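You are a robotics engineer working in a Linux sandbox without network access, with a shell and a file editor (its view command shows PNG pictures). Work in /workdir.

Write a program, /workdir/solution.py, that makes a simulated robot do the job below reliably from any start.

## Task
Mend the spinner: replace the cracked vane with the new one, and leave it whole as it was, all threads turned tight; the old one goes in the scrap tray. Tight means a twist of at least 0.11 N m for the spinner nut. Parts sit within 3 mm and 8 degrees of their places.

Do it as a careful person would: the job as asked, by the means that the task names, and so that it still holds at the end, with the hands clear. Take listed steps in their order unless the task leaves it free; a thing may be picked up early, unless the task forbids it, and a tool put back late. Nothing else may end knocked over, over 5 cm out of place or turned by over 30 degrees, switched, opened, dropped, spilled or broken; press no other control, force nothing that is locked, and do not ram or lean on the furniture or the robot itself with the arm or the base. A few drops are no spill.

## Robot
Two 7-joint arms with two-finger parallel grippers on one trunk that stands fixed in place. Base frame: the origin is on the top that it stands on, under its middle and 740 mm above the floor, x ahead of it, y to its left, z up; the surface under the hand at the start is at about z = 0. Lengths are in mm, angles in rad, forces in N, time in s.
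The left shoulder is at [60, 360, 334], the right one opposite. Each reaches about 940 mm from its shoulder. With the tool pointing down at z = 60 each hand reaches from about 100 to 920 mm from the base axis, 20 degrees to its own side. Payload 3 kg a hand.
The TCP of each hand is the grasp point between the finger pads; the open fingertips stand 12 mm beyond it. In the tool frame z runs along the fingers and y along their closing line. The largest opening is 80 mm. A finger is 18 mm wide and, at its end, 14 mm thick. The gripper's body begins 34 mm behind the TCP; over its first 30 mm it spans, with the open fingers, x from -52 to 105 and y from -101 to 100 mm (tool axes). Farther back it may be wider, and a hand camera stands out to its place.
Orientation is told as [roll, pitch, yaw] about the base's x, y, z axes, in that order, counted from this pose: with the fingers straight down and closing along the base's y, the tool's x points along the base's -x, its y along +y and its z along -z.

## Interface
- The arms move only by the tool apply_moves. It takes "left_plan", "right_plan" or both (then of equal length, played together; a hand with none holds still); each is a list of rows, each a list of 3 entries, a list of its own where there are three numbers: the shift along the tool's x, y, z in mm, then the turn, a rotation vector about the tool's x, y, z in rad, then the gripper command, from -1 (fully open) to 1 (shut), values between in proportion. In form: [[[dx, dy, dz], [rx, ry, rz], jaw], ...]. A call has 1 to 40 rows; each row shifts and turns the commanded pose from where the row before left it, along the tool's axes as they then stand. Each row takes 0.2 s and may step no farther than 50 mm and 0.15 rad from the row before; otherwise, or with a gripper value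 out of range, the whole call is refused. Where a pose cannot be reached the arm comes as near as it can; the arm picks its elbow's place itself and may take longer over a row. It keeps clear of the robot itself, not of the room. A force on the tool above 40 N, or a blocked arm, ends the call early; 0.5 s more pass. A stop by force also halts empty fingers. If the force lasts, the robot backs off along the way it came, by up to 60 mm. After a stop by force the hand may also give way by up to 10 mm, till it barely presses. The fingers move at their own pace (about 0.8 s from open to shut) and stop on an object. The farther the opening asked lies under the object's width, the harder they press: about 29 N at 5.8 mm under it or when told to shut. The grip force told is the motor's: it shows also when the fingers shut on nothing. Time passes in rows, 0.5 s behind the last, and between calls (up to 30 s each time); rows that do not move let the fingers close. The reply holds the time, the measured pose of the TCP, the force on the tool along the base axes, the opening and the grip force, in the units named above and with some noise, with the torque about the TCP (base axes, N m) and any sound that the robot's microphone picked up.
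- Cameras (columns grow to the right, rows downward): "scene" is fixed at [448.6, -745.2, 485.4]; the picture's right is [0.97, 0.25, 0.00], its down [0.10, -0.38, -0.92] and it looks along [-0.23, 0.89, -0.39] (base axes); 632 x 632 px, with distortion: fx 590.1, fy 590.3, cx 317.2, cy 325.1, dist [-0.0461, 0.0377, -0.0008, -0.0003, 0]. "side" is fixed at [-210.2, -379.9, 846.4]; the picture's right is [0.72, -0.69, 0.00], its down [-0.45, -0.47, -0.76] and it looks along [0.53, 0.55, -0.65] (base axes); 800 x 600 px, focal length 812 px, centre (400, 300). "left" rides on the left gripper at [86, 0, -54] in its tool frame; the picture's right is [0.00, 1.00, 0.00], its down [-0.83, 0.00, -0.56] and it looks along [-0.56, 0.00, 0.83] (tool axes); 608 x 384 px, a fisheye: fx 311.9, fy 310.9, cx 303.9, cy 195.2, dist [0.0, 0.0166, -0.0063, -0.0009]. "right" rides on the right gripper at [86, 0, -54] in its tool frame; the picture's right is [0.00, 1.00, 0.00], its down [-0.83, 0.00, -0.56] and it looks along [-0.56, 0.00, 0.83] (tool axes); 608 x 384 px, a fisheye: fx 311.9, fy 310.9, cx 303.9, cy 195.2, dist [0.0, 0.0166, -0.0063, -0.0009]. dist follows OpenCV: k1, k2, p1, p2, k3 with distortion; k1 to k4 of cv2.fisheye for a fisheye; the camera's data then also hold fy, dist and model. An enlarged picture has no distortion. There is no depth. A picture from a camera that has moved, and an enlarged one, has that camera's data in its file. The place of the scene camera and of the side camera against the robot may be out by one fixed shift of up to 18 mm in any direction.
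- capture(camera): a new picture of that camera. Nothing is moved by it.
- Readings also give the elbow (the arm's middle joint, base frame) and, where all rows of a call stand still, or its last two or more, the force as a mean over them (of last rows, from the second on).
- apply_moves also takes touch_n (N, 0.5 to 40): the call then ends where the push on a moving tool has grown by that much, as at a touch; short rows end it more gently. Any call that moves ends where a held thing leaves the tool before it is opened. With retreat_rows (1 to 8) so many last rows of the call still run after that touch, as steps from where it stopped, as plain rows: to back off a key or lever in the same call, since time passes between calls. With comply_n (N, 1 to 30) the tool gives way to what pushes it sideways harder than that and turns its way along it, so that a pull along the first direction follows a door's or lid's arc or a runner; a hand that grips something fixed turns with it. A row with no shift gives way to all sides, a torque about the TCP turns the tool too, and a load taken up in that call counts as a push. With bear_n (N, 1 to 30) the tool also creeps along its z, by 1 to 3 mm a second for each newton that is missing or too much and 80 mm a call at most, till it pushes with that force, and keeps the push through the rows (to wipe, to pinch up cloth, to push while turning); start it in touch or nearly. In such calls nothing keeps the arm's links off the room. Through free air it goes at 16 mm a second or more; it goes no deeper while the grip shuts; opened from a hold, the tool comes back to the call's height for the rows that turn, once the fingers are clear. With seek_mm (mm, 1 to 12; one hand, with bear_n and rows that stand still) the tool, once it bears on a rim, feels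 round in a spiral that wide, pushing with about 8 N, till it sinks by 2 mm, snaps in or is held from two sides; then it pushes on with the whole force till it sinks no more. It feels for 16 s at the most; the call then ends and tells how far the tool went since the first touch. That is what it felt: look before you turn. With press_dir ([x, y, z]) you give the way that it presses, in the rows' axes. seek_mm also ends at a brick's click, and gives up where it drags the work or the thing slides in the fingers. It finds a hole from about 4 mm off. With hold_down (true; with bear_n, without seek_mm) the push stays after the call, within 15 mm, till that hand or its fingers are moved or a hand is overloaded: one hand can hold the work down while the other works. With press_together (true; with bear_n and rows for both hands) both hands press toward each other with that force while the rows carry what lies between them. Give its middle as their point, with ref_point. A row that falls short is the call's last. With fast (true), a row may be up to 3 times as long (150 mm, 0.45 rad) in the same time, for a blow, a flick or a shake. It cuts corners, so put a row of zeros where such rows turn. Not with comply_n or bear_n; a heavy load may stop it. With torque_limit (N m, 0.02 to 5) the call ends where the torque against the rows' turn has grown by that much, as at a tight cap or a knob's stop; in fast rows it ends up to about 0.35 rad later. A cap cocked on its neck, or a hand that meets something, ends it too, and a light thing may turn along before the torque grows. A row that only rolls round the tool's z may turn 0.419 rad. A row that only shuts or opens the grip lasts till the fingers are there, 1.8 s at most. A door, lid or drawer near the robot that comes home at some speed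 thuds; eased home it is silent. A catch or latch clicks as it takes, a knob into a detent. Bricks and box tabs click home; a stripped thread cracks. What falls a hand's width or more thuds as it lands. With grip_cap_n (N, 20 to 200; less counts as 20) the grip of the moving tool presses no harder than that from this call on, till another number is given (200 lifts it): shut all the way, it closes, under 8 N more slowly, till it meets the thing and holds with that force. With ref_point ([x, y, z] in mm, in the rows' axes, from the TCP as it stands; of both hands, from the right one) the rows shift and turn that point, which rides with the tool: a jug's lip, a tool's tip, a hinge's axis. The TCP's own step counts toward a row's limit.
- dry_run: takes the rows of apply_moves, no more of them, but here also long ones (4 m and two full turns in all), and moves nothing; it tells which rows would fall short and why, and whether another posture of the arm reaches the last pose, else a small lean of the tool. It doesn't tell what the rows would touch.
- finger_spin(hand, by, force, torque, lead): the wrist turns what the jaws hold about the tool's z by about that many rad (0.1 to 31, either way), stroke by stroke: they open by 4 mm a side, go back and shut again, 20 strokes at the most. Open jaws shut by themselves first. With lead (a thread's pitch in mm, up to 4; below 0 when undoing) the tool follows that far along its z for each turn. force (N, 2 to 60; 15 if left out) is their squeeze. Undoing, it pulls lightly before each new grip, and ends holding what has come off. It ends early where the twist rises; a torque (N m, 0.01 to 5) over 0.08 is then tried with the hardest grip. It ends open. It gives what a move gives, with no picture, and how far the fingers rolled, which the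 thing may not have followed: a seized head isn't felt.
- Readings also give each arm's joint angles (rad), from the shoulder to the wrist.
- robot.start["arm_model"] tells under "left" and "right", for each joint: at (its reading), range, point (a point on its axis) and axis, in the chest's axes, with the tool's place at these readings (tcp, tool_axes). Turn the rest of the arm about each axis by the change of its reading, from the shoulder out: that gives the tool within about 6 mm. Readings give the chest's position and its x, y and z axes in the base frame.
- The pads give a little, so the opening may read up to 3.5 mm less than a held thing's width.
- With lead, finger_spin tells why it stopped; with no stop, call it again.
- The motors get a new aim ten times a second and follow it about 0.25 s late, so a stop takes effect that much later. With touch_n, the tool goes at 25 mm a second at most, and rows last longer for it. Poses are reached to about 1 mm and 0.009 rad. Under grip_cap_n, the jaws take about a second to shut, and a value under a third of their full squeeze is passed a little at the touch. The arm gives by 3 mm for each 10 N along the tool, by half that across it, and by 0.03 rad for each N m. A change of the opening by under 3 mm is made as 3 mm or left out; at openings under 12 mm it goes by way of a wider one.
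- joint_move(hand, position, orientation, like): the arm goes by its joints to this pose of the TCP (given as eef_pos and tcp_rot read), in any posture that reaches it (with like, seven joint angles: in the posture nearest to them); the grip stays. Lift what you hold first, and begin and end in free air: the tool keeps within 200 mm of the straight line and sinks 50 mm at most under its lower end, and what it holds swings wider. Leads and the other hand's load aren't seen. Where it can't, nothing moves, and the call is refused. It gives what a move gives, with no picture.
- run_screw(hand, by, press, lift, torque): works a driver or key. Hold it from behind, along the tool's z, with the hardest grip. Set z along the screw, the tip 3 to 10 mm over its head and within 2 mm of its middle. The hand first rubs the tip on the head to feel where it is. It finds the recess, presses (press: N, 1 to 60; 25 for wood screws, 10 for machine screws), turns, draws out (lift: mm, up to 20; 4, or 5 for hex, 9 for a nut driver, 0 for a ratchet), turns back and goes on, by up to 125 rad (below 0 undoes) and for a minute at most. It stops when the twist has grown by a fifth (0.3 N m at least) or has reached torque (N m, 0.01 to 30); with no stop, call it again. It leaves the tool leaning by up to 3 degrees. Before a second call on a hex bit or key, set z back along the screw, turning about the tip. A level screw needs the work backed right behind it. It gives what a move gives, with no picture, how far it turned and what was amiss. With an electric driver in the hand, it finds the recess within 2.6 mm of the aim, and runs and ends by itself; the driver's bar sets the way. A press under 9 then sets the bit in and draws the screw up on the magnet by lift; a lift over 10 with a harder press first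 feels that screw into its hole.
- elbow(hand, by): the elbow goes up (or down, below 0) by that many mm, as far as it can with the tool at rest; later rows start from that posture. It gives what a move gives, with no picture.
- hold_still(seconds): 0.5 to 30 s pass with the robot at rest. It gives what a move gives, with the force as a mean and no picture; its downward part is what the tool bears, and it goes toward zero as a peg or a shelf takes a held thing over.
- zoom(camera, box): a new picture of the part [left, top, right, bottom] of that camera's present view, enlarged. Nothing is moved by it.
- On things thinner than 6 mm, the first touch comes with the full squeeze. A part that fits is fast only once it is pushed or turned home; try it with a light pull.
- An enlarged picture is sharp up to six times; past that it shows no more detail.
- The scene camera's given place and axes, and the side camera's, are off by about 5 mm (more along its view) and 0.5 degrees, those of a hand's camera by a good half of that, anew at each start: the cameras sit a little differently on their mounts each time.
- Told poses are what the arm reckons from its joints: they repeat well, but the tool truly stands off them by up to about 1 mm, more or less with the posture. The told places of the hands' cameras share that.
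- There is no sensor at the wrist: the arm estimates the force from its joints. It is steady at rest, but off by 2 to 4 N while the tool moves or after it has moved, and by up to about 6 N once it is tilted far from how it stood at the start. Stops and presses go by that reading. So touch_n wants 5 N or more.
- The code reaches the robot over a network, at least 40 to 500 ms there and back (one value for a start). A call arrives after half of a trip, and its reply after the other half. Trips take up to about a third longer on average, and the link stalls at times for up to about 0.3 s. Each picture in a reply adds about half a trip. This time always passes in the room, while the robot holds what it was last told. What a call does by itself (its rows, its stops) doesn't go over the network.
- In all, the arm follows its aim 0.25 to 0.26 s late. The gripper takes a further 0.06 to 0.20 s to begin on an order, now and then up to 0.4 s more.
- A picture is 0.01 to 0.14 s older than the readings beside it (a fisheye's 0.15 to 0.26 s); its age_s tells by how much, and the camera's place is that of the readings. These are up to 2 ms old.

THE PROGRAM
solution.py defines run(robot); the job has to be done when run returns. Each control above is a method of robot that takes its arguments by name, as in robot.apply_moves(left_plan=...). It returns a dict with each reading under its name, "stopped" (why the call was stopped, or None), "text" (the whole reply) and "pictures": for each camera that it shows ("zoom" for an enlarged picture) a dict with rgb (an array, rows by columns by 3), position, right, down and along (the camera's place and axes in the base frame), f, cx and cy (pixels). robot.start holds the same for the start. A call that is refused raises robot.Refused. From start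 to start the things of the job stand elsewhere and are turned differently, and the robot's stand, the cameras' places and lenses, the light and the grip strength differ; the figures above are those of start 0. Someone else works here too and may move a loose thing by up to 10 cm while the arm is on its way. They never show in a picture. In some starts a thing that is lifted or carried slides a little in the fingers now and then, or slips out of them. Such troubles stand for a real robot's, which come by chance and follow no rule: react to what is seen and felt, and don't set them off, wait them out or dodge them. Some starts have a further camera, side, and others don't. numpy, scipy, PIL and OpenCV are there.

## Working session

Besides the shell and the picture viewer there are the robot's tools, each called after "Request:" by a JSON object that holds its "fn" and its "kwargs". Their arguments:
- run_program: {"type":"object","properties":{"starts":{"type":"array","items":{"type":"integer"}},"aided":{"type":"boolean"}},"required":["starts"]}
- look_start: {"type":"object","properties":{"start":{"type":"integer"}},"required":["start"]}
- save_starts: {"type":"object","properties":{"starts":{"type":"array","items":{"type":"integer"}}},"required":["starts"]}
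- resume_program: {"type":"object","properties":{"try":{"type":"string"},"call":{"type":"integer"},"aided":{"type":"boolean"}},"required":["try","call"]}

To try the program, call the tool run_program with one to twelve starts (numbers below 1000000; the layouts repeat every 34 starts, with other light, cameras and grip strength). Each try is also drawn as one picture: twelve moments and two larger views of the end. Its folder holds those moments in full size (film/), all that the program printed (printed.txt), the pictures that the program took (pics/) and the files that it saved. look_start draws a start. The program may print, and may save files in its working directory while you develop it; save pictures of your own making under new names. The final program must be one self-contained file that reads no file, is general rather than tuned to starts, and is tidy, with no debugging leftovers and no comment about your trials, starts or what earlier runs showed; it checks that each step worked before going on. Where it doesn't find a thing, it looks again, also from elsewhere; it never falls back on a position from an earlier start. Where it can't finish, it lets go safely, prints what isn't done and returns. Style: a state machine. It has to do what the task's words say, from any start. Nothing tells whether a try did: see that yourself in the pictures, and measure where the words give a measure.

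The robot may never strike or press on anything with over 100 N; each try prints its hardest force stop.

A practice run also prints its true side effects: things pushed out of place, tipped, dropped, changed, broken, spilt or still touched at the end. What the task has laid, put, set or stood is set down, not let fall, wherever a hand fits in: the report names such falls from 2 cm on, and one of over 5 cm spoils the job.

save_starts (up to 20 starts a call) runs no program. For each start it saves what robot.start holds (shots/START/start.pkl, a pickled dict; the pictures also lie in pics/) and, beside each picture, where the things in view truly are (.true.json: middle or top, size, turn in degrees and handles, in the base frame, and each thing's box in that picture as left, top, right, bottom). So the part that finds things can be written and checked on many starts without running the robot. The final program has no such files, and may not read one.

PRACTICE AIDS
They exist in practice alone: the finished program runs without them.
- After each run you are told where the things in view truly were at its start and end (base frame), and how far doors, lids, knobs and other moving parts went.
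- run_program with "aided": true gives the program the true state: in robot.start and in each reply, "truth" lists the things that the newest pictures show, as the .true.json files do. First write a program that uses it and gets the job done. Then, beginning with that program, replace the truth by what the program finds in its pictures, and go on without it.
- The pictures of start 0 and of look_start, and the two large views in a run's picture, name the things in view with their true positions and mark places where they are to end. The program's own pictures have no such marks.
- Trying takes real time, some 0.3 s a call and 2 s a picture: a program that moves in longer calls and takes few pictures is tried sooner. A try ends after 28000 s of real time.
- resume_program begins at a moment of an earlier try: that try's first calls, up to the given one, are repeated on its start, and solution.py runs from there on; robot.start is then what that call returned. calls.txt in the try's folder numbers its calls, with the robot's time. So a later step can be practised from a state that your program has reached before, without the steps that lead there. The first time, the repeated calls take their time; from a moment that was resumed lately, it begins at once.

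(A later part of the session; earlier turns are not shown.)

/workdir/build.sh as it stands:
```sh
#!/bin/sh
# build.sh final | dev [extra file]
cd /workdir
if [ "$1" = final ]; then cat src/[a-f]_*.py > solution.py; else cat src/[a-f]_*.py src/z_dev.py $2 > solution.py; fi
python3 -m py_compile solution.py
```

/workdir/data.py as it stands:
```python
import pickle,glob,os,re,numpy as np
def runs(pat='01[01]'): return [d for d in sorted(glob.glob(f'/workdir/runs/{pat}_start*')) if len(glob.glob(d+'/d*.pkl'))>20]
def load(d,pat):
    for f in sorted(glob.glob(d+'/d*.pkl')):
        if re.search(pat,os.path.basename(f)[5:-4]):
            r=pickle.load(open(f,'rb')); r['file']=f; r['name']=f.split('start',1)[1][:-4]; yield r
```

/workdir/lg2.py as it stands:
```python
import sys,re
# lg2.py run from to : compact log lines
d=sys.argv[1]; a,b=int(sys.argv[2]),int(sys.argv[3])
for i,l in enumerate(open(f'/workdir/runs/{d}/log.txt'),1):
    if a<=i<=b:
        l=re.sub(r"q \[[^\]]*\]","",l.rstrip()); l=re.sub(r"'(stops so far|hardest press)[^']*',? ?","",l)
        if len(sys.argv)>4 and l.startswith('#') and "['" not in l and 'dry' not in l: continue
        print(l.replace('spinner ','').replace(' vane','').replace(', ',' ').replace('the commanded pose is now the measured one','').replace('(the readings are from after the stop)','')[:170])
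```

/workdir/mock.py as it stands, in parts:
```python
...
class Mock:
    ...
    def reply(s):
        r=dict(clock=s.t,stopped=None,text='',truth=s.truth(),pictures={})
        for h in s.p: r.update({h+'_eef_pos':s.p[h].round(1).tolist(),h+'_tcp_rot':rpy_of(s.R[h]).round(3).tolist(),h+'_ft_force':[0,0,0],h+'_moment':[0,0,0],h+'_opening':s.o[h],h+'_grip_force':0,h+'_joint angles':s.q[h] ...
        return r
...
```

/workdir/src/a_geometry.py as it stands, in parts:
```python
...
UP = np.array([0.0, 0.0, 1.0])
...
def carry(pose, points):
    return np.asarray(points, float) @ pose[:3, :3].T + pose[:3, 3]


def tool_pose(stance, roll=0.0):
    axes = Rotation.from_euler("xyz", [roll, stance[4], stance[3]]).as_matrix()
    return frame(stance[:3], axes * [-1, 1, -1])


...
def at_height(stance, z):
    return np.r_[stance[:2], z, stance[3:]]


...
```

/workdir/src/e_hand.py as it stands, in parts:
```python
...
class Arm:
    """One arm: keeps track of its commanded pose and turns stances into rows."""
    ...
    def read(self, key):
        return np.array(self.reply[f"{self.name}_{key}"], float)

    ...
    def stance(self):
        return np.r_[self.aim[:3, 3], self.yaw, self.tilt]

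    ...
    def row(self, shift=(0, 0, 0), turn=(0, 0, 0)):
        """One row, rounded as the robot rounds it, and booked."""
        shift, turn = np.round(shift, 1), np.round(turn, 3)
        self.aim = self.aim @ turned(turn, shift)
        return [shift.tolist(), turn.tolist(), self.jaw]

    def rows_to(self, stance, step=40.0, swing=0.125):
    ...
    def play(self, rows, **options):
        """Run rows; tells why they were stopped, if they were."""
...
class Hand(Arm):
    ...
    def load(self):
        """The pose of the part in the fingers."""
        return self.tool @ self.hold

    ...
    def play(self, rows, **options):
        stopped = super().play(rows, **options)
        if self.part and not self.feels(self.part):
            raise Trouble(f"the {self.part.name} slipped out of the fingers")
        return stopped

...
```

```bash
cd /workdir && grep -n "spinner foot" runs/016_start20/log.txt | cut -c1-160 | head; python3 lg2.py 016_start20 404 474 s | cut -c1-150
```

```text
39:      >> spinner foot [330, 115, 108, -51, 0]; red vane [330, 115, 62, -51, 0]; low spacer [330, 115, 89, -51, 0]; vane spacer [330, 115, 143, -51, 0]; green
164:      >> spinner foot [331, 115, 108, 6, 0]; red vane [331, 115, 62, 1, 0]; low spacer [331, 115, 89, 1, 0]; vane spacer [331, 115, 143, 1, 0]; green vane [
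166:      >> spinner foot [330, 115, 108, 155, 0]; red vane [330, 115, 62, 143, 0]; low spacer [330, 115, 89, 143, 0]; vane spacer [330, 115, 143, 143, 0]; gree
168:      >> spinner foot [329, 114, 108, -167, 0]; red vane [330, 114, 62, 177, 0]; low spacer [330, 114, 89, 177, 0]; vane spacer [330, 114, 143, 177, 0]; gre
!! TROUBLE the green slipped out of the fingers
== recover green
      >> green [343 293 20 -151 90]
== search green
   @271 candidates green [[347 293 11] [295 263 11] [399 323 11]] sh [0.54]
   @272 locate green [353.6 274.8 19.1] y29.3 t90.3 ERR [0.8 -0.8 -1.0] true tilt 90 score 0.59 sh [0.29 0.15 0.73]
== read green
   plan ('left' 14.1 [[334 309 82 -61 0]])
   @276 locate green [353.7 275.2 18.6] y29.3 t89.9 ERR [-0.1 -0.4 -0.3] true tilt 90 score 0.58 sh [0.31 0.28 0.71]
== approach green
   plan ('left' 11.2 [[333 311 24 -61 -12]])
   @280 locate green [353.7 274.7 18.9] y29.2 t89.8 ERR [-0.0 -0.9 0.0] true tilt 90 score 0.59 sh [0.24 0.23 0.7]
== grasp green
   @283 locate green [354.0 274.9 19.5] y29.3 t89.8 ERR [0.3 -0.6 0.6] true tilt 90 score 0.24 sh [0.31 0.79 0.31]
== lift green
      >> green [343 293 45 -151 90]
== park green
#287 dry left left hand would fall short: row 1 2 3 (row 1: joint 4 at its end (1 is at the shoulder); short by 56.0 mm and 0.0 rad; another posture o
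#288 dry left left hand would fall short: row 1 2 3 4 (row 1: joint 4 at its end (1 is at the shoulder); short by 56.0 mm and 0.0 rad; another posture
#289 dry left left hand would fall short: row 1 2 3 4 (row 1: joint 4 at its end (1 is at the shoulder); short by 56.0 mm and 0.0 rad; another posture
#290 dry left left hand would fall short: row 1 2 3 (row 1: joint 4 at its end (1 is at the shoulder); short by 56.0 mm and 0.0 rad; another posture o
#291 dry left left hand would fall short: row 1 2 3 4 (row 1: joint 4 at its end (1 is at the shoulder); short by 56.0 mm and 0.0 rad; another posture
#292 dry left left hand would fall short: row 1 2 3 (row 1: joint 4 at its end (1 is at the shoulder); short by 56.0 mm and 0.0 rad; another posture o
#293 dry left left hand would fall short: row 1 2 3 (row 1: joint 4 at its end (1 is at the shoulder); short by 56.0 mm and 0.0 rad; another posture o
#294 dry left left hand would fall short: row 1 2 3 (row 1: joint 4 at its end (1 is at the shoulder); short by 56.0 mm and 0.0 rad; another posture o
#295 dry left left hand would fall short: row 1 2 3 4 (row 1: joint 4 at its end (1 is at the shoulder); short by 56.0 mm and 0.0 rad; another posture
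#296 dry left left hand would fall short: row 1 2 3 4 (row 1: joint 4 at its end (1 is at the shoulder); short by 56.0 mm and 0.0 rad; another posture
#297 dry left left hand would fall short: row 1 2 3 4 (row 1: joint 4 at its end (1 is at the shoulder); short by 56.0 mm and 0.0 rad; another posture
#298 dry left left hand would fall short: row 1 2 3 4 5 6 7 (row 1: joint 4 at its end (1 is at the shoulder); short by 56.0 mm and 0.0 rad; another p
#299 dry left left hand would fall short: row 1 2 3 (row 1: joint 4 at its end (1 is at the shoulder); short by 56.0 mm and 0.0 rad; another posture o
#300 dry left left hand would fall short: row 1 2 3 4 6 (row 1: joint 4 at its end (1 is at the shoulder); short by 56.0 mm and 0.0 rad; another postu
#301 dry left left hand would fall short: row 1 2 3 4 (row 1: joint 4 at its end (1 is at the shoulder); short by 56.0 mm and 0.0 rad; another posture
#302 dry left left hand would fall short: row 1 2 3 4 5 6 (row 1: joint 4 at its end (1 is at the shoulder); short by 56.0 mm and 0.0 rad; another pos
#303 dry left left hand would fall short: row 1 2 3 4 (row 1: joint 4 at its end (1 is at the shoulder); short by 56.0 mm and 0.0 rad; another posture
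#304 dry left left hand would fall short: row 1 2 3 (row 1: joint 4 at its end (1 is at the shoulder); short by 56.0 mm and 0.0 rad; another posture o
#305 dry left left hand would fall short: row 1 2 3 (row 1: joint 4 at its end (1 is at the shoulder); short by 56.0 mm and 0.0 rad; another posture o
#306 dry left left hand would fall short: row 1 2 3 4 (row 1: joint 4 at its end (1 is at the shoulder); short by 56.0 mm and 0.0 rad; another posture
#307 dry left left hand would fall short: row 1 2 3 4 (row 1: joint 4 at its end (1 is at the shoulder); short by 56.0 mm and 0.0 rad; another posture
#308 dry left left hand would fall short: row 1 2 3 (row 1: joint 4 at its end (1 is at the shoulder); short by 56.0 mm and 0.0 rad; another posture o
#309 dry left left hand would fall short: row 1 2 3 4 5 6 7 (row 1: joint 4 at its end (1 is at the shoulder); short by 56.0 mm and 0.0 rad; another p
#310 dry left left hand would fall short: row 1 2 3 4 (row 1: joint 4 at its end (1 is at the shoulder); short by 56.0 mm and 0.0 rad; another posture
#311 dry left left hand would fall short: row 1 2 3 (row 1: joint 4 at its end (1 is at the shoulder); short by 56.0 mm and 0.0 rad; another posture o
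#312 dry left left hand would fall short: row 1 2 3 4 5 6 7 (row 1: joint 4 at its end (1 is at the shoulder); short by 56.0 mm and 0.0 rad; another p
#313 dry left left hand would fall short: row 1 2 3 (row 1: joint 4 at its end (1 is at the shoulder); short by 56.0 mm and 0.0 rad; another posture o
#314 dry left left hand would fall short: row 1 2 3 4 5 6 7 (row 1: joint 4 at its end (1 is at the shoulder); short by 56.0 mm and 0.0 rad; another p
#315 dry left left hand would fall short: row 1 2 3 4 (row 1: joint 4 at its end (1 is at the shoulder); short by 56.0 mm and 0.0 rad; another posture
#316 dry left left hand would fall short: row 1 2 3 4 (row 1: joint 4 at its end (1 is at the shoulder); short by 56.0 mm and 0.0 rad; another posture
#317 dry left left hand would fall short: row 1 2 3 4 (row 1: joint 4 at its end (1 is at the shoulder); short by 56.0 mm and 0.0 rad; another posture
#318 dry left left hand would fall short: row 1 2 3 4 5 (row 1: joint 4 at its end (1 is at the shoulder); short by 56.0 mm and 0.0 rad; another postu
#319 dry left left hand would fall short: row 1 2 3 4 5 6 7 (row 1: joint 4 at its end (1 is at the shoulder); short by 56.0 mm and 0.0 rad; another p
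#320 dry left left hand would fall short: row 1 2 3 (row 1: joint 4 at its end (1 is at the shoulder); short by 56.0 mm and 0.0 rad; another posture o
#321 dry left left hand would fall short: row 1 2 3 4 (row 1: joint 4 at its end (1 is at the shoulder); short by 56.0 mm and 0.0 rad; another posture
#322 dry left left hand would fall short: row 1 2 3 (row 1: joint 4 at its end (1 is at the shoulder); short by 56.0 mm and 0.0 rad; another posture o
#323 dry left left hand would fall short: row 1 2 3 (row 1: joint 4 at its end (1 is at the shoulder); short by 56.0 mm and 0.0 rad; another posture o
#324 dry left left hand would fall short: row 1 2 3 (row 1: joint 4 at its end (1 is at the shoulder); short by 56.0 mm and 0.0 rad; another posture o
#325 dry left left hand would fall short: row 1 2 3 4 5 (row 1: joint 4 at its end (1 is at the shoulder); short by 56.0 mm and 0.0 rad; another postu
#326 dry left left hand would fall short: row 1 2 3 (row 1: joint 4 at its end (1 is at the shoulder); short by 56.0 mm and 0.0 rad; another posture o
   plan None
!! TROUBLE there is no room to put the green down
== recover green
```

```bash
cd /workdir && python3 -c "
import pickle,numpy as np
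np.set_printoptions(suppress=True,linewidth=200,precision=3)
s=pickle.load(open('shots/0/start.pkl','rb'))
for h in ('left','right'):
    m=s['arm_model'][h]
    for k,v in m.items(): print(h,k,np.array(v).tolist())
"; python3 lg2.py 016_start20 152 170 | cut -c1-170; sed -n 320,323p runs/016_start18/log.txt | cut -c1-500;  sed -n 319p runs/016_start18/log.txt | cut -c1-900
```

```text
left at [0.0562, -0.4688, -0.02356, 2.33141, -0.01222, 1.27758, 0.03752]
left range [[-2.86234, 2.86234], [-1.72788, 1.72788], [-2.86234, 2.86234], [0.10472, 3.03687], [-2.86234, 2.86234], [-0.57596, 3.12414], [-3.64774, 2.07694]]
left point [[60.0, 360.0, 0.0], [60.0, 360.0, 0.0], [-82.6, 368.0, 281.9], [-9.0, 365.8, 319.2], [382.2, 351.7, 287.7], [382.2, 351.7, 287.7], [470.3, 348.4, 180.8]]
left axis [[0.0, 0.0, -1.0], [0.0562, 0.9984, 0.0], [0.4512, -0.0254, -0.8921], [0.0352, 0.9993, -0.0107], [-0.957, 0.0368, 0.2877], [0.0387, 0.9993, 0.0011], [-0.0013, -0.001, 1.0]]
left slides [False, False, False, False, False, False, False]
left tcp [470.5, 348.5, 80.8]
left tool_axes [[-1.0, 0.0012, -0.0013], [0.0012, 1.0, 0.001], [0.0013, 0.001, -1.0]]
right at [0.49916, -0.15725, 0.08866, 2.13436, 0.01606, 1.16623, 0.58172]
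right range [[-2.86234, 2.86234], [-1.72788, 1.72788], [-2.86234, 2.86234], [0.10472, 3.03687], [-2.86234, 2.86234], [-0.57596, 3.12414], [-3.64774, 2.07694]]
right point [[60.0, -360.0, 0.0], [60.0, -360.0, 0.0], [16.6, -383.7, 312.1], [84.3, -338.4, 325.0], [405.7, -126.0, 248.8], [405.7, -126.0, 248.8], [479.1, -77.8, 141.6]]
right axis [[0.0, 0.0, 1.0], [-0.4787, 0.878, 0.0], [-0.1375, -0.075, 0.9877], [-0.5536, 0.8327, -0.0139], [0.7678, 0.5039, -0.3958], [-0.5483, 0.8363, 0.0009], [-0.0025, -0.0005, -1.0]]
right slides [False, False, False, False, False, False, False]
right tcp [478.8, -77.8, 41.6]
right tool_axes [[-1.0, 0.0014, 0.0025], [0.0014, 1.0, -0.0005], [-0.0025, -0.0005, -1.0]]
#107 171.6 r [328.0 114.4 256.5] [-0.002 -0.002 1.925] F [-0.8 -0.5 1.9] M -0.02 o 39.2 
   @108 align True [331.5 114.4 0.0] y-51.3 t0.0 ERR [1.5 -0.6 0.0] -0.3 sh [0.44 0.65]
   @109 tip None [330.7 115.2 0.0] y-51.3 t0.0 ERR [0.7 0.2 0.0] -0.3 sh [0.7]
== grasp nut
#110 173.5 r [330.1 114.7 256.1] [-0.002 -0.001 1.949] F [-0.5 0.0 0.9] M -0.05 o 39.2 
#111 174.2 r [331.0 115.0 256.1] [-0.002 -0.001 1.949] F [-0.4 -0.9 0.8] M -0.13 o 39.2 
#112 176.2 r [330.5 115.1 219.7] [-0.002 -0.001 1.949] F [-0.2 -0.4 1.4] M 0.09 o 39.2 
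#113 177.4 r [330.4 115.0 219.3] [0.007 0.0 1.949] F [-1.1 -1.3 1.5] M -0.03 o 24.4 
== unscrew nut
#114 179.5 r [330.5 114.7 219.3] [0.0 0.003 2.187] F [0.0 -0.8 2.6] M -0.33 o 25.2 
      >> nut [330 115 214 -66 0]
#115 181.3 r [330.7 115.1 219.2] [0.0 -0.001 -1.944] F [0.9 -0.7 1.0] M -0.05 o 24.9 
      >> foot [331 115 108 6 0]; red [331 115 62 1 0]; low spacer [331 115 89 1 0]; spacer [331 115 143 1 0]; green [331 115 170 1 0]; thrust washer [331 115 194 0 0]; nu
#116 187.9 r [330.1 115.2 219.8] [-0.002 0.0 -1.939] F [0.3 0.3 0.6] M -0.23 o 24.4 
      >> foot [330 115 108 155 0]; red [330 115 62 143 0]; low spacer [330 115 89 143 0]; spacer [330 115 143 143 0]; green [330 115 170 143 0]; thrust washer [330 115 19
#117 193.0 r [330.0 115.4 220.9] [0.0 0.002 1.19] F [-0.4 -1.8 1.4] M -0.24 o 24.4 
      >> foot [329 114 108 -167 0]; red [330 114 62 177 0]; low spacer [330 114 89 177 0]; spacer [330 114 143 177 0]; green [330 114 170 177 0]; thrust washer [330 114 1
   @118 inspect nut True [329.3 114.2 206.8] y-51.3 t0.2 ERR [0.3 0.2 -0.2] hold [1.3 0.2 14.1] sh [0.89]
== lift nut
!! TROUBLE stopped in row 17 (left hand): the arm was blocked (forearm on something outside); the commanded pose is now the measured one
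== recover cracked vane
#217 423.2 l [327.3, 199.4, 364.7] [-0.014, 0.326, 0.251] F [0.0, 1.7, -0.7] M 0.26 o 35.5 q [-1.6, 1.1, 2.2, 2.5, -0.5, 1.6, 1.4] ['the left forearm leant on something, up to 12 N', 'hardest press of base, trunk or arm so far: 393 N', 'stops so far: 3']
#218 424.2 l [327.4, 199.4, 364.7] [-0.014, 0.326, 0.251] F [-0.2, 1.8, -0.7] M 0.26 o 35.5 q [-1.6, 1.1, 2.2, 2.5, -0.5, 1.6, 1.4] ['hardest press of base, trunk or arm so far: 393 N', 'stops so far: 3']
#216 422.2 l [327.6, 199.5, 364.5] [-0.016, 0.33, 0.242] F [-0.5, 0.2, -0.9] M 0.27 o 35.5 q [-1.6, 1.1, 2.2, 2.5, -0.5, 1.6, 1.4] ['the left forearm leant on something, up to 399 N', 'hardest press of base, trunk or arm so far: 393 N', 'stops so far: 3', 'stopped in row 17 (left hand): the arm was blocked (forearm on something outside); the commanded pose is now t']
```

```bash
cd /workdir && python3 lg2.py 016_start20 36 72 | cut -c1-150; echo ...; python3 lg2.py 016_start20 143 152 | cut -c1-150; python3 lg2.py 016_start20 170 176 | cut -c1-150
```

```text
#24 45.0 r [330.1 115.1 216.8] [0.004 0.002 -1.936] F [2.7 0.0 0.3] M 0.08 o 24.4 
      >> nut [330 115 210 -148 0]
#25 51.8 r [330.0 115.0 217.3] [0.002 0.002 -1.938] F [2.7 0.5 0.7] M -0.05 o 24.4 
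      >> foot [330 115 108 -51 0]; red [330 115 62 -51 0]; low spacer [330 115 89 -51 0]; spacer [330 115 143 -51 0]; green [330 115 170 -51 0]; thrus
#26 58.5 r [330.2 114.9 218.3] [0.002 0.002 -1.939] F [1.4 0.5 0.5] M 0.0 o 24.4 
      >> nut [330 115 212 67 0]
#27 65.1 r [330.4 115.1 219.1] [0.004 0.003 -1.939] F [1.3 0.2 0.6] M -0.13 o 24.4 
      >> nut [330 115 213 -5 0]
#28 71.8 r [330.3 115.3 220.3] [0.004 0.0 -1.939] F [1.0 0.2 0.5] M -0.14 o 24.4 
      >> nut [330 115 214 -77 0]
#29 78.6 r [330.3 115.0 220.2] [0.004 0.0 -1.939] F [0.4 1.0 0.2] M -0.04 o 24.4 
      >> nut [330 115 214 -149 0]
#30 83.7 r [330.1 115.0 221.3] [0.0 -0.003 0.712] F [-0.9 -0.6 1.0] M 0.02 o 24.1 
      >> nut [331 115 214 -67 0]
   @31 inspect nut True [330.6 115.6 206.9] y-53.1 t0.4 ERR [-0.4 0.6 -0.1] hold [-0.7 0.1 14.4] sh [0.89]
== lift nut
#32 85.5 r [329.8 114.5 245.4] [0.0 -0.004 0.709] F [-0.5 -1.0 -2.7] M -0.07 o 24.1 
      >> nut [330 115 238 -67 0]
== park nut
   plan ('right' 0.6 [[250 49 14 60 0]])
== set_down nut
INJECT slip nut 1 of 13
#34 87.1 r [303.4 93.0 289.4] [0.003 0.0 0.822] F [-0.3 -0.4 0.8] M 0.09 o 34.2 
      >> nut [330 115 214 -68 0]
!! TROUBLE the nut slipped out of the fingers
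== recover nut
#35 88.0 r [303.4 93.1 289.4] [0.003 0.0 0.82] F [-0.4 -0.5 1.0] M 0.1 o 39.2 
#36 88.8 r [303.4 93.1 289.4] [0.003 0.0 0.82] F [-0.3 -0.4 0.8] M 0.11 o 39.2 
== search nut
   @37 candidates nut [[448 262 19]] sh [0.46]
   @38 locate nut [469.5 259.5 21.9] y46.4 t90.9 ERR [134.5 149.3 -192.2] true tilt 0 score 0.00 sh [0.13 0.11 0.01]
== search nut
   plan ('right' 0.0 [[260 19 290 60 10]])
#40 91.5 r [259.9 18.3 290.3] [-0.005 0.173 1.046] F [0.0 -0.6 0.5] M 0.0 o 39.2 
   @41 candidates nut [] sh [0.11]
== search nut
   plan ('right' 0.1 [[303 7 290 90 10]])
...
   plan ('right' 0.5 [[480 -347 290 90 10]])
#101 165.0 r [479.8 -346.8 290.1] [-0.003 0.178 1.567] F [-0.9 -0.4 0.9] M -0.1 o 39.2 
   @102 candidates nut [[448 -386 7] [338 -388 7]] sh [0.2]
   @103 locate nut [460.0 -386.7 12.7] y-88.1 t89.5 ERR [123.0 -502.0 -201.2] true tilt 0 score 0.00 sh [0.1 0.14 0.21]
   @104 locate nut [330.1 -387.5 12.9] y80.3 t92.3 ERR [7.1 -502.6 -201.4] true tilt 0 score 0.00 sh [0.23 0.21 0.2]
== search nut
== approach nut
   plan ('right' 0.2 [[329 115 220 110 0]])
#106 168.1 r [479.8 -346.8 290.1] [-0.003 0.178 1.566] F [-1.0 -0.7 0.8] M -0.09 o 39.2 
#107 171.6 r [328.0 114.4 256.5] [-0.002 -0.002 1.925] F [-0.8 -0.5 1.9] M -0.02 o 39.2 
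== lift nut
#119 194.8 r [330.5 115.3 245.7] [0.0 0.002 1.189] F [0.2 0.0 -1.9] M -0.22 o 24.1 
      >> nut [330 114 238 177 0]
== park nut
   plan ('right' 0.6 [[251 51 14 60 0]])
== set_down nut
#121 198.2 r [250.1 50.2 48.6] [-0.002 0.002 1.049] F [-1.2 -1.4 1.2] M -0.07 o 24.1 
```

```bash
cd /workdir && cat > n22.py <<'E'
from nt import *
import matplotlib
E
python3 -c "import matplotlib" 2>&1 | tail -1
cat > n22.py <<'E'
from nt import *
A,hits=pickle.load(open('my/arm.pkl','rb'))
side=A[:,0]; st=A[:,1:6]; W=A[:,6:9]; E=A[:,9:12]; q=A[:,12:19]
for s in (1,-1):
    m=side==s
    print('side',s,m.sum())
    for j in range(7): print(' q',j+1,np.percentile(q[m,j],[0,.5,5,50,95,99.5,100]).round(2))
    for j in range(3): print(' E',j,np.percentile(E[m,j],[0,.5,5,50,95,99.5,100]).round())
    S=np.array([60,360*s,334.]); O=np.array([carry(tool_pose(x),-207*UP) for x in st[m]])
    print(' reach',np.percentile(norm(O-S,axis=1),[0,.5,5,50,95,99.5,100]).round())
# hits: lateral side of the rod
for d,l,r,F,L in hits:
    r=np.array(r); W,E=r[6:9],r[9:12]; tip=np.r_[F[:2],217]; z=tool_pose(r[1:6])[:3,2]
    f=(W-E)/norm(W-E); n=np.cross(f,z); n/=norm(n)
    if norm(tip-W)<200: print(d,l[4:18],'side',r[0],'tip-W: along forearm',((tip-W)@f).round(),'left',((tip-W)@n).round(),'below',((tip-W)@np.cross(n,f)).round())
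    else: print(d,l[4:18],'side',r[0],'TCP',r[1:4].round(),np.degrees(r[4:6]).round(),'W',W.round(),'E',E.round(),'n',n.round(1))
E
python3 n22.py
```

```text
ModuleNotFoundError: No module named 'matplotlib'
side 1 2495
 q 1 [-1.85 -1.71 -0.21  0.3   0.83  1.24  1.48]
 q 2 [-0.75 -0.66 -0.42  0.12  0.54  1.13  1.14]
 q 3 [-1.18 -0.69 -0.2   0.22  0.71  2.27  2.5 ]
 q 4 [1.38 1.49 2.05 2.4  2.68 2.94 3.03]
 q 5 [-1.45 -0.96 -0.4   0.09  0.36  0.77  1.96]
 q 6 [-0.05  0.13  0.46  1.35  1.79  1.84  1.98]
 q 7 [-3.31 -2.22 -1.08  0.06  0.65  1.68  2.06]
 E 0 [-77. -63.  -5. 137. 269. 294. 311.]
 E 1 [103. 135. 225. 323. 390. 620. 622.]
 E 2 [440. 491. 563. 638. 660. 660. 661.]
 reach [259. 325. 401. 478. 569. 691. 725.]
side -1 3751
 q 1 [-2.71 -2.33 -0.43  0.52  0.96  1.33  1.77]
 q 2 [-1.37 -0.8  -0.41  0.09  0.69  0.9   0.98]
 q 3 [-1.92 -1.   -0.16  0.38  0.89  2.46  2.86]
 q 4 [1.28 1.48 1.83 2.38 2.68 2.85 3.  ]
 q 5 [-1.83 -1.18 -0.42  0.04  0.41  2.48  2.8 ]
 q 6 [-0.58 -0.57  0.27  0.85  1.79  1.86  2.12]
 q 7 [-3.35 -3.33 -3.3  -0.11  0.83  1.76  2.05]
 E 0 [-248.  -68.   12.  127.  287.  320.  334.]
 E 1 [-584. -490. -400. -304. -169. -101.  -81.]
 E 2 [377. 478. 530. 634. 660. 660. 661.]
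 reach [234. 265. 404. 498. 621. 687. 716.]
014_start8 right wrist le side -1.0 TCP [505.  39. 329.] [ 0. 34.] W [566. -18. 538.] E [ 261. -263.  573.] n [-0.6  0.7  0.4]
015_start15 right wrist le side -1.0 TCP [ 425. -325.   91.] [-6. 75.] W [ 600. -370.  226.] E [ 328. -446.  500.] n [0.  1.  0.3]
015_start16 right wrist le side -1.0 TCP [ 426. -299.  290.] [-6. 72.] W [ 596. -362.  423.] E [ 252. -484.  568.] n [-0.1  0.8  0.5]
015_start21 right forearm  side -1.0 tip-W: along forearm 27.0 left 46.0 below 43.0
015_start21 right forearm  side -1.0 tip-W: along forearm 27.0 left 46.0 below 43.0
015_start21 right wrist le side -1.0 tip-W: along forearm 23.0 left -0.0 below 42.0
015_start21 right wrist le side -1.0 tip-W: along forearm 23.0 left -0.0 below 41.0
015_start21 right wrist le side -1.0 tip-W: along forearm 36.0 left -4.0 below 56.0
015_start23 right forearm  side -1.0 tip-W: along forearm 28.0 left 41.0 below 27.0
015_start23 right forearm  side -1.0 tip-W: along forearm 29.0 left 41.0 below 26.0
015_start23 right forearm  side -1.0 tip-W: along forearm 44.0 left 46.0 below 38.0
016_start12 right forearm  side -1.0 tip-W: along forearm 11.0 left 86.0 below 58.0
016_start12 right forearm  side -1.0 tip-W: along forearm 13.0 left 86.0 below 57.0
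016_start12 right forearm  side -1.0 tip-W: along forearm 12.0 left 89.0 below 57.0
016_start12 right forearm  side -1.0 tip-W: along forearm 13.0 left 89.0 below 57.0
016_start12 right forearm  side -1.0 tip-W: along forearm 44.0 left 85.0 below -17.0
016_start12 right forearm  side -1.0 tip-W: along forearm 38.0 left 86.0 below -19.0
016_start12 right forearm  side -1.0 tip-W: along forearm 38.0 left 85.0 below -18.0
016_start12 right forearm  side -1.0 tip-W: along forearm 38.0 left 85.0 below -18.0
016_start12 right forearm  side -1.0 tip-W: along forearm 92.0 left 77.0 below 23.0
016_start12 left forearm l side 1.0 tip-W: along forearm 35.0 left -89.0 below -85.0
016_start12 left forearm l side 1.0 tip-W: along forearm 33.0 left -100.0 below -78.0
016_start12 left forearm l side 1.0 tip-W: along forearm 38.0 left -87.0 below -84.0
016_start12 right forearm  side -1.0 tip-W: along forearm 52.0 left 89.0 below 7.0
016_start13 right forearm  side -1.0 tip-W: along forearm 50.0 left 97.0 below -19.0
016_start13 right forearm  side -1.0 tip-W: along forearm 33.0 left 58.0 below 36.0
016_start13 right forearm  side -1.0 tip-W: along forearm 40.0 left 83.0 below 32.0
016_start13 right forearm  side -1.0 tip-W: along forearm 74.0 left 68.0 below 123.0
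016_start18 right forearm  side -1.0 tip-W: along forearm 46.0 left 88.0 below -6.0
016_start18 right forearm  side -1.0 tip-W: along forearm 54.0 left 87.0 below 2.0
016_start18 right forearm  side -1.0 tip-W: along forearm 46.0 left 87.0 below -6.0
016_start18 left forearm l side 1.0 TCP [328. 200. 364.] [14. 19.] W [353. 298. 566.] E [130. 618. 522.] n [ 0.8  0.5 -0.3]
016_start18 left forearm l side 1.0 TCP [327. 199. 365.] [14. 19.] W [352. 297. 566.] E [129. 617. 523.] n [ 0.8  0.5 -0.3]
016_start18 left forearm l side 1.0 TCP [329. 206. 366.] [13. 19.] W [356. 301. 568.] E [128. 617. 523.] n [ 0.8  0.5 -0.3]
016_start18 left forearm l side 1.0 TCP [329. 207. 366.] [13. 19.] W [352. 299. 571.] E [109. 606. 544.] n [ 0.8  0.6 -0.3]
016_start18 left forearm l side 1.0 TCP [337. 228. 371.] [11. 21.] W [361. 317. 576.] E [102. 610. 540.] n [ 0.7  0.6 -0.3]
016_start18 left forearm l side 1.0 TCP [340. 234. 372.] [11. 21.] W [363. 320. 579.] E [ 93. 603. 549.] n [ 0.7  0.6 -0.3]
016_start18 left forearm l side 1.0 TCP [348. 256. 376.] [ 9. 22.] W [371. 335. 585.] E [ 79. 597. 558.] n [ 0.7  0.7 -0.3]
016_start18 left forearm l side 1.0 TCP [362. 294. 383.] [ 7. 24.] W [387. 366. 594.] E [ 67. 591. 564.] n [ 0.6  0.8 -0.3]
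016_start18 left forearm l side 1.0 TCP [389. 369. 396.] [ 2. 28.] W [423. 425. 611.] E [ 67. 586. 570.] n [ 0.4  0.9 -0.2]
016_start18 left forearm l side 1.0 TCP [323. 195. 361.] [13. 19.] W [354. 293. 561.] E [144. 621. 511.] n [ 0.8  0.5 -0.3]
016_start18 left forearm l side 1.0 TCP [323. 194. 361.] [13. 19.] W [354. 293. 560.] E [144. 622. 510.] n [ 0.8  0.5 -0.3]
016_start18 left forearm l side 1.0 TCP [323. 194. 361.] [13. 19.] W [354. 293. 560.] E [144. 622. 510.] n [ 0.8  0.5 -0.3]
016_start18 left forearm l side 1.0 TCP [324. 198. 362.] [12. 19.] W [356. 294. 562.] E [143. 621. 512.] n [ 0.8  0.5 -0.3]
016_start18 left forearm l side 1.0 TCP [323. 198. 362.] [12. 19.] W [355. 295. 562.] E [143. 621. 511.] n [ 0.8  0.5 -0.3]
016_start18 left forearm l side 1.0 TCP [323. 198. 362.] [12. 19.] W [355. 295. 562.] E [143. 621. 511.] n [ 0.8  0.5 -0.3]
016_start18 left forearm l side 1.0 TCP [324. 200. 363.] [11. 20.] W [356. 296. 564.] E [142. 621. 513.] n [ 0.8  0.5 -0.3]
016_start18 left forearm l side 1.0 TCP [323. 199. 363.] [10. 20.] W [356. 295. 563.] E [142. 621. 513.] n [ 0.8  0.5 -0.3]
016_start18 left forearm l side 1.0 TCP [323. 199. 363.] [10. 20.] W [356. 295. 563.] E [142. 621. 513.] n [ 0.8  0.5 -0.3]
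016_start18 left forearm l side 1.0 TCP [323. 200. 364.] [10. 19.] W [355. 295. 565.] E [140. 620. 514.] n [ 0.8  0.5 -0.3]
016_start18 left forearm l side 1.0 TCP [322. 200. 364.] [10. 20.] W [355. 296. 565.] E [140. 621. 514.] n [ 0.8  0.5 -0.3]
016_start18 left forearm l side 1.0 TCP [322. 200. 364.] [10. 20.] W [355. 296. 565.] E [140. 621. 514.] n [ 0.8  0.5 -0.3]
016_start18 left forearm l side 1.0 TCP [324. 204. 368.] [ 9. 20.] W [357. 298. 570.] E [138. 620. 516.] n [ 0.8  0.5 -0.3]
016_start18 left forearm l side 1.0 TCP [324. 203. 368.] [ 8. 20.] W [357. 298. 570.] E [139. 620. 516.] n [ 0.8  0.5 -0.3]
016_start18 left forearm l side 1.0 TCP [325. 207. 370.] [ 8. 20.] W [354. 297. 574.] E [117. 608. 539.] n [ 0.8  0.6 -0.3]
016_start18 left forearm l side 1.0 TCP [334. 231. 373.] [ 7. 21.] W [362. 314. 581.] E [ 99. 605. 547.] n [ 0.7  0.6 -0.3]
016_start18 left forearm l side 1.0 TCP [343. 254. 377.] [ 5. 22.] W [370. 332. 586.] E [ 86. 601. 553.] n [ 0.7  0.7 -0.3]
016_start18 left forearm l side 1.0 TCP [354. 279. 383.] [ 4. 24.] W [381. 353. 594.] E [ 74. 595. 561.] n [ 0.6  0.7 -0.3]
016_start22 right forearm  side -1.0 tip-W: along forearm -9.0 left 75.0 below 62.0
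016_start22 right forearm  side -1.0 tip-W: along forearm -8.0 left 75.0 below 61.0
016_start22 right forearm  side -1.0 tip-W: along forearm -1.0 left 80.0 below 65.0
016_start22 right forearm  side -1.0 tip-W: along forearm -1.0 left 82.0 below 63.0
016_start22 right forearm  side -1.0 tip-W: along forearm -1.0 left 82.0 below 63.0
016_start22 right forearm  side -1.0 TCP [ 401. -400.  400.] [-0. 30.] W [ 428. -391.  623.] E [  39. -351.  660.] n [ 0.1  1.  -0.1]
016_start22 right forearm  side -1.0 tip-W: along forearm -8.0 left 75.0 below 62.0
016_start22 right forearm  side -1.0 tip-W: along forearm -7.0 left 76.0 below 62.0
016_start23 right forearm  side -1.0 tip-W: along forearm 20.0 left 117.0 below -26.0
016_start23 right forearm  side -1.0 tip-W: along forearm 17.0 left 117.0 below -28.0
016_start23 right forearm  side -1.0 tip-W: along forearm 16.0 left 118.0 below -28.0
016_start23 right forearm  side -1.0 tip-W: along forearm 63.0 left 111.0 below -3.0
016_start23 right forearm  side -1.0 tip-W: along forearm -34.0 left 48.0 below 69.0
016_start23 right forearm  side -1.0 tip-W: along forearm -17.0 left 48.0 below 90.0
016_start23 right forearm  side -1.0 tip-W: along forearm -21.0 left 69.0 below 60.0
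016_start23 right forearm  side -1.0 tip-W: along forearm -4.0 left 67.0 below 77.0
016_start23 right forearm  side -1.0 tip-W: along forearm -35.0 left 51.0 below 68.0
016_start23 right forearm  side -1.0 tip-W: along forearm -17.0 left 51.0 below 88.0
016_start23 right forearm  side -1.0 tip-W: along forearm -22.0 left 73.0 below 60.0
016_start23 right forearm  side -1.0 tip-W: along forearm -3.0 left 71.0 below 77.0
016_start23 right forearm  side -1.0 tip-W: along forearm -26.0 left 57.0 below 63.0
016_start23 right forearm  side -1.0 tip-W: along forearm -26.0 left 57.0 below 63.0
016_start23 right forearm  side -1.0 tip-W: along forearm 13.0 left 52.0 below 114.0
016_start23 right forearm  side -1.0 tip-W: along forearm -26.0 left 59.0 below 63.0
016_start23 right forearm  side -1.0 tip-W: along forearm -26.0 left 59.0 below 63.0
016_start23 right forearm  side -1.0 tip-W: along forearm 13.0 left 54.0 below 113.0
016_start23 right forearm  side -1.0 tip-W: along forearm -27.0 left 51.0 below 64.0
016_start23 right forearm  side -1.0 tip-W: along forearm -27.0 left 51.0 below 64.0
016_start23 right forearm  side -1.0 tip-W: along forearm 13.0 left 46.0 below 113.0
016_start23 right forearm  side -1.0 tip-W: along forearm 47.0 left 104.0 below -4.0
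016_start23 right forearm  side -1.0 tip-W: along forearm 47.0 left 104.0 below -4.0
016_start23 right forearm  side -1.0 tip-W: along forearm 88.0 left 101.0 below 31.0
016_start23 right forearm  side -1.0 tip-W: along forearm 48.0 left 103.0 below -3.0
016_start23 right forearm  side -1.0 tip-W: along forearm 48.0 left 103.0 below -3.0
016_start23 right forearm  side -1.0 tip-W: along forearm 89.0 left 100.0 below 31.0
016_start23 right forearm  side -1.0 tip-W: along forearm 49.0 left 101.0 below -3.0
016_start23 right forearm  side -1.0 tip-W: along forearm 49.0 left 101.0 below -3.0
016_start23 right forearm  side -1.0 tip-W: along forearm 86.0 left 99.0 below 33.0
```

```bash
cd /workdir && python3 lg2.py 016_start13 218 445 s | grep -v -E "^== (search|recover)|candidates|score 0.00|^   plan \('" | cut -c1-150 | head -40; grep -n "locate new" runs/016_start13/log.txt | head -3 | cut -c1-150
```

```text
   @127 locate cracked [318.0 -102.5 23.8] y84.3 t89.0 ERR [2.1 -0.7 0.1] true tilt 89 score 0.57 sh [0.39 0.13 0.72]
== approach cracked
   plan None
!! TROUBLE no hand can get at the cracked
   @133 locate cracked [317.1 -102.5 24.3] y84.2 t88.6 ERR [1.2 -0.6 0.8] true tilt 89 score 0.54 sh [0.11 0.46 0.68]
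== approach cracked
   plan None
!! TROUBLE no hand can get at the cracked
   @140 locate cracked [317.1 -101.2 23.6] y84.1 t90.3 ERR [1.2 0.9 -0.5] true tilt 89 score 0.56 sh [0.63 0.14 0.66]
== approach cracked
   plan None
!! TROUBLE no hand can get at the cracked
   @152 locate cracked [317.9 -100.7 22.9] y84.1 t88.8 ERR [2.0 1.2 -0.7] true tilt 89 score 0.48 sh [0.09 0.36 0.7]
== approach cracked
   plan None
!! TROUBLE no hand can get at the cracked
   @159 locate cracked [314.6 310.9 7.5] y114.4 t0.8 ERR [18.5 410.6 3.5] true tilt 89 score 0.30 sh [0.07 0.07 0.4]
== approach cracked
   @163 locate cracked [315.5 310.7 6.0] y114.6 t3.2 ERR [18.4 410.4 2.0] true tilt 89 score 0.22 sh [0.09 0.08 0.34]
== grasp cracked
   @166 locate cracked [314.1 310.3 7.1] y114.3 t0.6 ERR [17.9 410.3 3.1] true tilt 89 score 0.23 sh [0.28 0.8 0.29]
== lift cracked
      >> new [314 311 65 -66 0]
== scrap cracked
      >> new [343 -162 270 138 0]
      >> new [309 -92 272 -158 35]
   @176 match scrap tray [346.1 -161.4 0.0] y-91.5 t0.0 ERR [4.1 2.6 0.0] -0.5 score 0.19 sh [0.14 0.05 0.44]
== scrap cracked
      >> new [345 -162 269 139 1]
      >> new [349 -84 273 172 35]
   @182 match scrap tray [345.8 -161.3 0.0] y-91.8 t0.0 ERR [3.8 2.7 0.0] -0.8 score 0.26 sh [0.14 0.1 0.47]
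== scrap cracked
      >> new [345 -162 269 138 0]
      >> new [280 -120 272 -128 35]
   @188 match scrap tray [339.7 -161.2 0.0] y-92.0 t0.0 ERR [-2.3 2.8 0.0] -1.0 score 0.17 sh [0.04 0.12 0.39]
== scrap cracked
      >> new [339 -162 269 138 1]
      >> new [264 7 269 -160 11]
      >> new [444 109 272 -158 35]
      >> new [273 362 269 -70 11]
17:   @11 locate new vane [316.4, 309.8, 9.9] y90.7 t0.6 ERR [1.4, -0.2, 0.9] -0.3 score 0.66 sh [0.07, 0.08, 0.88]
420:   @246 locate new vane [309.3, 311.1, 32.9] y64.6 t87.8 ERR [-18.8, 469.3, 9.7] true tilt 0 score 0.00 sh [0.08, 0.04, 0.04]
438:   @260 locate new vane [313.6, -101.4, 23.6] y84.0 t88.9 ERR [-52.3, 67.6, -0.0] true tilt 0 score 0.50 sh [0.51, 0.17, 0.64]
```

```bash
cd /workdir && cp -r src old/src4 && cat > x4.py <<'E'


def EXPERIMENT(spy):
    a = Arm(spy, 'right')
    a.jaw = 1.0
    for k in range(6):
        print(a.play(a.rows_to(at_height(a.stance, a.stance[2] + 3), 3) + [a.row()] * 2, touch_n=8), a.read('eef_pos'), a.read('ft_force'), a.read('opening'), [t['centre'] for t in a.reply.get('truth', []) if 'nut' in t['name'] or 'foot' in t['name']])
    a.play(a.rows_to(at_height(a.stance, 300)))
    import time
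    for like in ([0, -0.3, 0, 2.2, 0, 1.8, 0],):
        r = spy.joint_move(hand='right', position=[400, -400, 400], orientation=[0, 0.52, 0], like=like)
        print(r['text'])
E
./build.sh dev x4.py; sed -n 110,116p runs/016_start20/calls.txt | cut -c1-150
```

```text
110 173.5 s apply_moves
111 174.2 s apply_moves
112 176.2 s apply_moves
113 177.4 s apply_moves
114 179.5 s apply_moves
115 181.3 s apply_moves
116 187.9 s apply_moves
```

Request:
{"fn": "resume_program", "kwargs": {"try": "016_start20", "call": 113, "aided": true}}

```text
start 20: the program ran to its end; ended at 187 s after 8 calls; force stops 0; side effects: sp nut is still touched; picture: runs/017_start20/film.png
truly, at the start (base frame, mm): spinner foot middle [329.0, 115.0, 108.0], turned -53.0 degrees; red vane middle [329.0, 115.0, 62.0], turned -53.0 degrees; vane spacer middle [329.0, 115.0, 89.0], turned -53.0 degrees; new vane middle [341.0, 396.0, 29.0], turned -97.0 degrees; vane spacer middle [329.0, 115.0, 143.0], turned -53.0 degrees; green vane middle [329.0, 115.0, 170.0], turned -53.0 degrees; thrust washer middle [329.0, 115.0, 194.0], turned -53.0 degrees; spinner nut middle [329.0, 115.0, 208.0], turned -53.0 degrees; cracked vane middle [329.0, 115.0, 116.0], turned -53.0 degrees; scrap top [314.0, -170.0, 4.0], turned -76.0 degrees; vane board middle [341.0, 396.0, 12.0], turned -97.0 degrees; spinner leaflet middle [552.0, 101.0, 133.0], turned -97.0 degrees
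truly, at the end (base frame, mm): spinner foot middle [330.0, 115.0, 108.0], turned -51.0 degrees; red vane middle [330.0, 115.0, 62.0], turned -51.0 degrees; vane spacer middle [330.0, 115.0, 89.0], turned -51.0 degrees; new vane middle [341.0, 396.0, 29.0], turned -97.0 degrees; vane spacer middle [330.0, 115.0, 143.0], turned -51.0 degrees; green vane middle [330.0, 115.0, 170.0], turned -51.0 degrees; thrust washer middle [330.0, 115.0, 194.0], turned -52.0 degrees; spinner nut middle [397.0, -400.0, 395.0], turned 180.0 degrees; cracked vane middle [330.0, 115.0, 116.0], turned -51.0 degrees; scrap top [314.0, -170.0, 4.0], turned -76.0 degrees; vane board middle [341.0, 396.0, 12.0], turned -97.0 degrees
stopped in row 3 (right hand): the force on the tool changed by as much as was asked; the commanded pose now lies on the row's line, as far along as the tool got [330.1 114.9 219.3] [ 0.3 -0.6  1.7] 24.4 [[330.0, 115.0, 108.0], [330.0, 115.0, 214.0]]
None [329.7 115.  222.3] [ 0.  -0.7  0.9] 24.4 [[330.0, 115.0, 108.0], [330.0, 115.0, 216.0]]
None [330.1 114.9 225.2] [-0.1 -0.2 -0.5] 24.4 [[330.0, 115.0, 108.0], [330.0, 115.0, 220.0]]
None [330.1 114.9 228.2] [-1.  -1.1 -0.5] 24.4 [[330.0, 115.0, 108.0], [330.0, 115.0, 222.0]]
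None [329.9 114.7 231.3] [-0.6 -0.5 -1.3] 24.4 [[330.0, 115.0, 108.0], [330.0, 115.0, 225.0]]
None [329.7 114.6 234.3] [ 0.2 -1.  -1.6] 24.4 [[330.0, 115.0, 108.0], [330.0, 115.0, 229.0]]
clock: 187.4
left_eef_pos: [399.7, 400.3, 400.0]
left_tcp_rot: [-0.005, 0.524, -0.002]
left_ft_force: [0.0, 0.4, -0.7]
left_moment: [0.24, 0.04, -0.04]
left_opening: 80.1
left_grip_force: 0.0
left_joint angles: [0.136, -0.332, -0.201, 2.199, -0.08, 1.792, -0.033]
left_elbow: [36.0, 380.2, 658.9]
right_eef_pos: [400.0, -400.4, 399.9]
right_tcp_rot: [0.002, 0.52, 0.0]
right_ft_force: [0.2, -0.8, 0.1]
right_moment: [-0.1, -0.02, -0.07]
right_opening: 24.4
right_grip_force: 29.1
right_joint angles: [-0.03, -0.326, -0.052, 2.201, -0.052, 1.785, -0.073]
right_elbow: [37.2, -363.9, 660.1]
chest position: [-0.0, 0.1, 334.0]
chest axes: [[1.0, -0.0002, 0.0], [0.0002, 1.0, 0.0], [0.0, 0.0, 1.0]]
```

```bash
cd /workdir && for f in runs/01[46]_start*/log.txt; do awk -v f=$(basename $(dirname $f)) '/^== /{st=$2} /match scrap tray/{ if (st=="scrap") { for(i=1;i<=NF;i++) if ($i=="score") s=s" "$(i+1) } } END{print f, s}' $f; done | tr '\n' ';'; echo; for f in runs/01[456]_start*/log.txt; do awk '/^== /{st=$2} /match scrap tray/{ if (st=="survey") { for(i=1;i<=NF;i++) if ($i=="score") printf "%s ", $(i+1) } }' $f; done; grep -h -A12 "== scrap" runs/016_start13/log.txt | grep -E "plan|match" | head -8 | cut -c1-150
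```

```text
014_start0  0.22;014_start1  0.15;014_start10  0.20;014_start11  0.20;014_start2  0.20;014_start3  0.18;014_start4  0.15;014_start5  0.20;014_start6  0.19;014_start7  0.19;014_start8  0.19;014_start9  0.21;016_start12  0.21;016_start13  0.00 0.00 0.00 0.00 0.00 0.00 0.16;016_start14  0.18;016_start15 ;016_start16  0.16;016_start17  0.00 0.17;016_start18 ;016_start19  0.00 0.16;016_start20  0.22;016_start21  0.19;016_start22  0.18;016_start23  0.18;
0.26 0.32 0.36 0.46 0.22 0.20 0.24 0.30 0.38 0.31 0.31 0.40 0.37 0.29 0.31 0.31 0.42 0.28 0.25 0.25 0.32 0.26 0.31 0.28 0.36 0.28 0.29 0.31 0.39 0.32 0.26 0.25 0.30 0.24 0.32 0.29 0.35 0.30    @172 match scrap tray [345.5, -166.9, 0.0] y-91.5 t0.0 ERR [3.5, -2.9, 0.0] -0.5 score 0.00 sh [0.06, 0.01, 0.46]
   @173 match scrap tray [346.6, -167.2, 0.0] y-91.6 t0.0 ERR [4.6, -3.2, 0.0] -0.6 score 0.00 sh [0.09, 0.08, 0.49]
   plan ('left', 0.3, [[304, -83, 290, -60, 10]])
   @176 match scrap tray [346.1, -161.4, 0.0] y-91.5 t0.0 ERR [4.1, 2.6, 0.0] -0.5 score 0.19 sh [0.14, 0.05, 0.44]
   plan ('left', 5.0, [[345, -163, 45, -121, 45]])
   @179 match scrap tray [347.7, -166.3, 0.0] y-91.4 t0.0 ERR [5.7, -2.3, 0.0] -0.4 score 0.00 sh [0.06, 0.01, 0.49]
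   plan ('left', 0.4, [[349, -73, 290, -90, 10]])
   @182 match scrap tray [345.8, -161.3, 0.0] y-91.8 t0.0 ERR [3.8, 2.7, 0.0] -0.8 score 0.26 sh [0.14, 0.1, 0.47]
```

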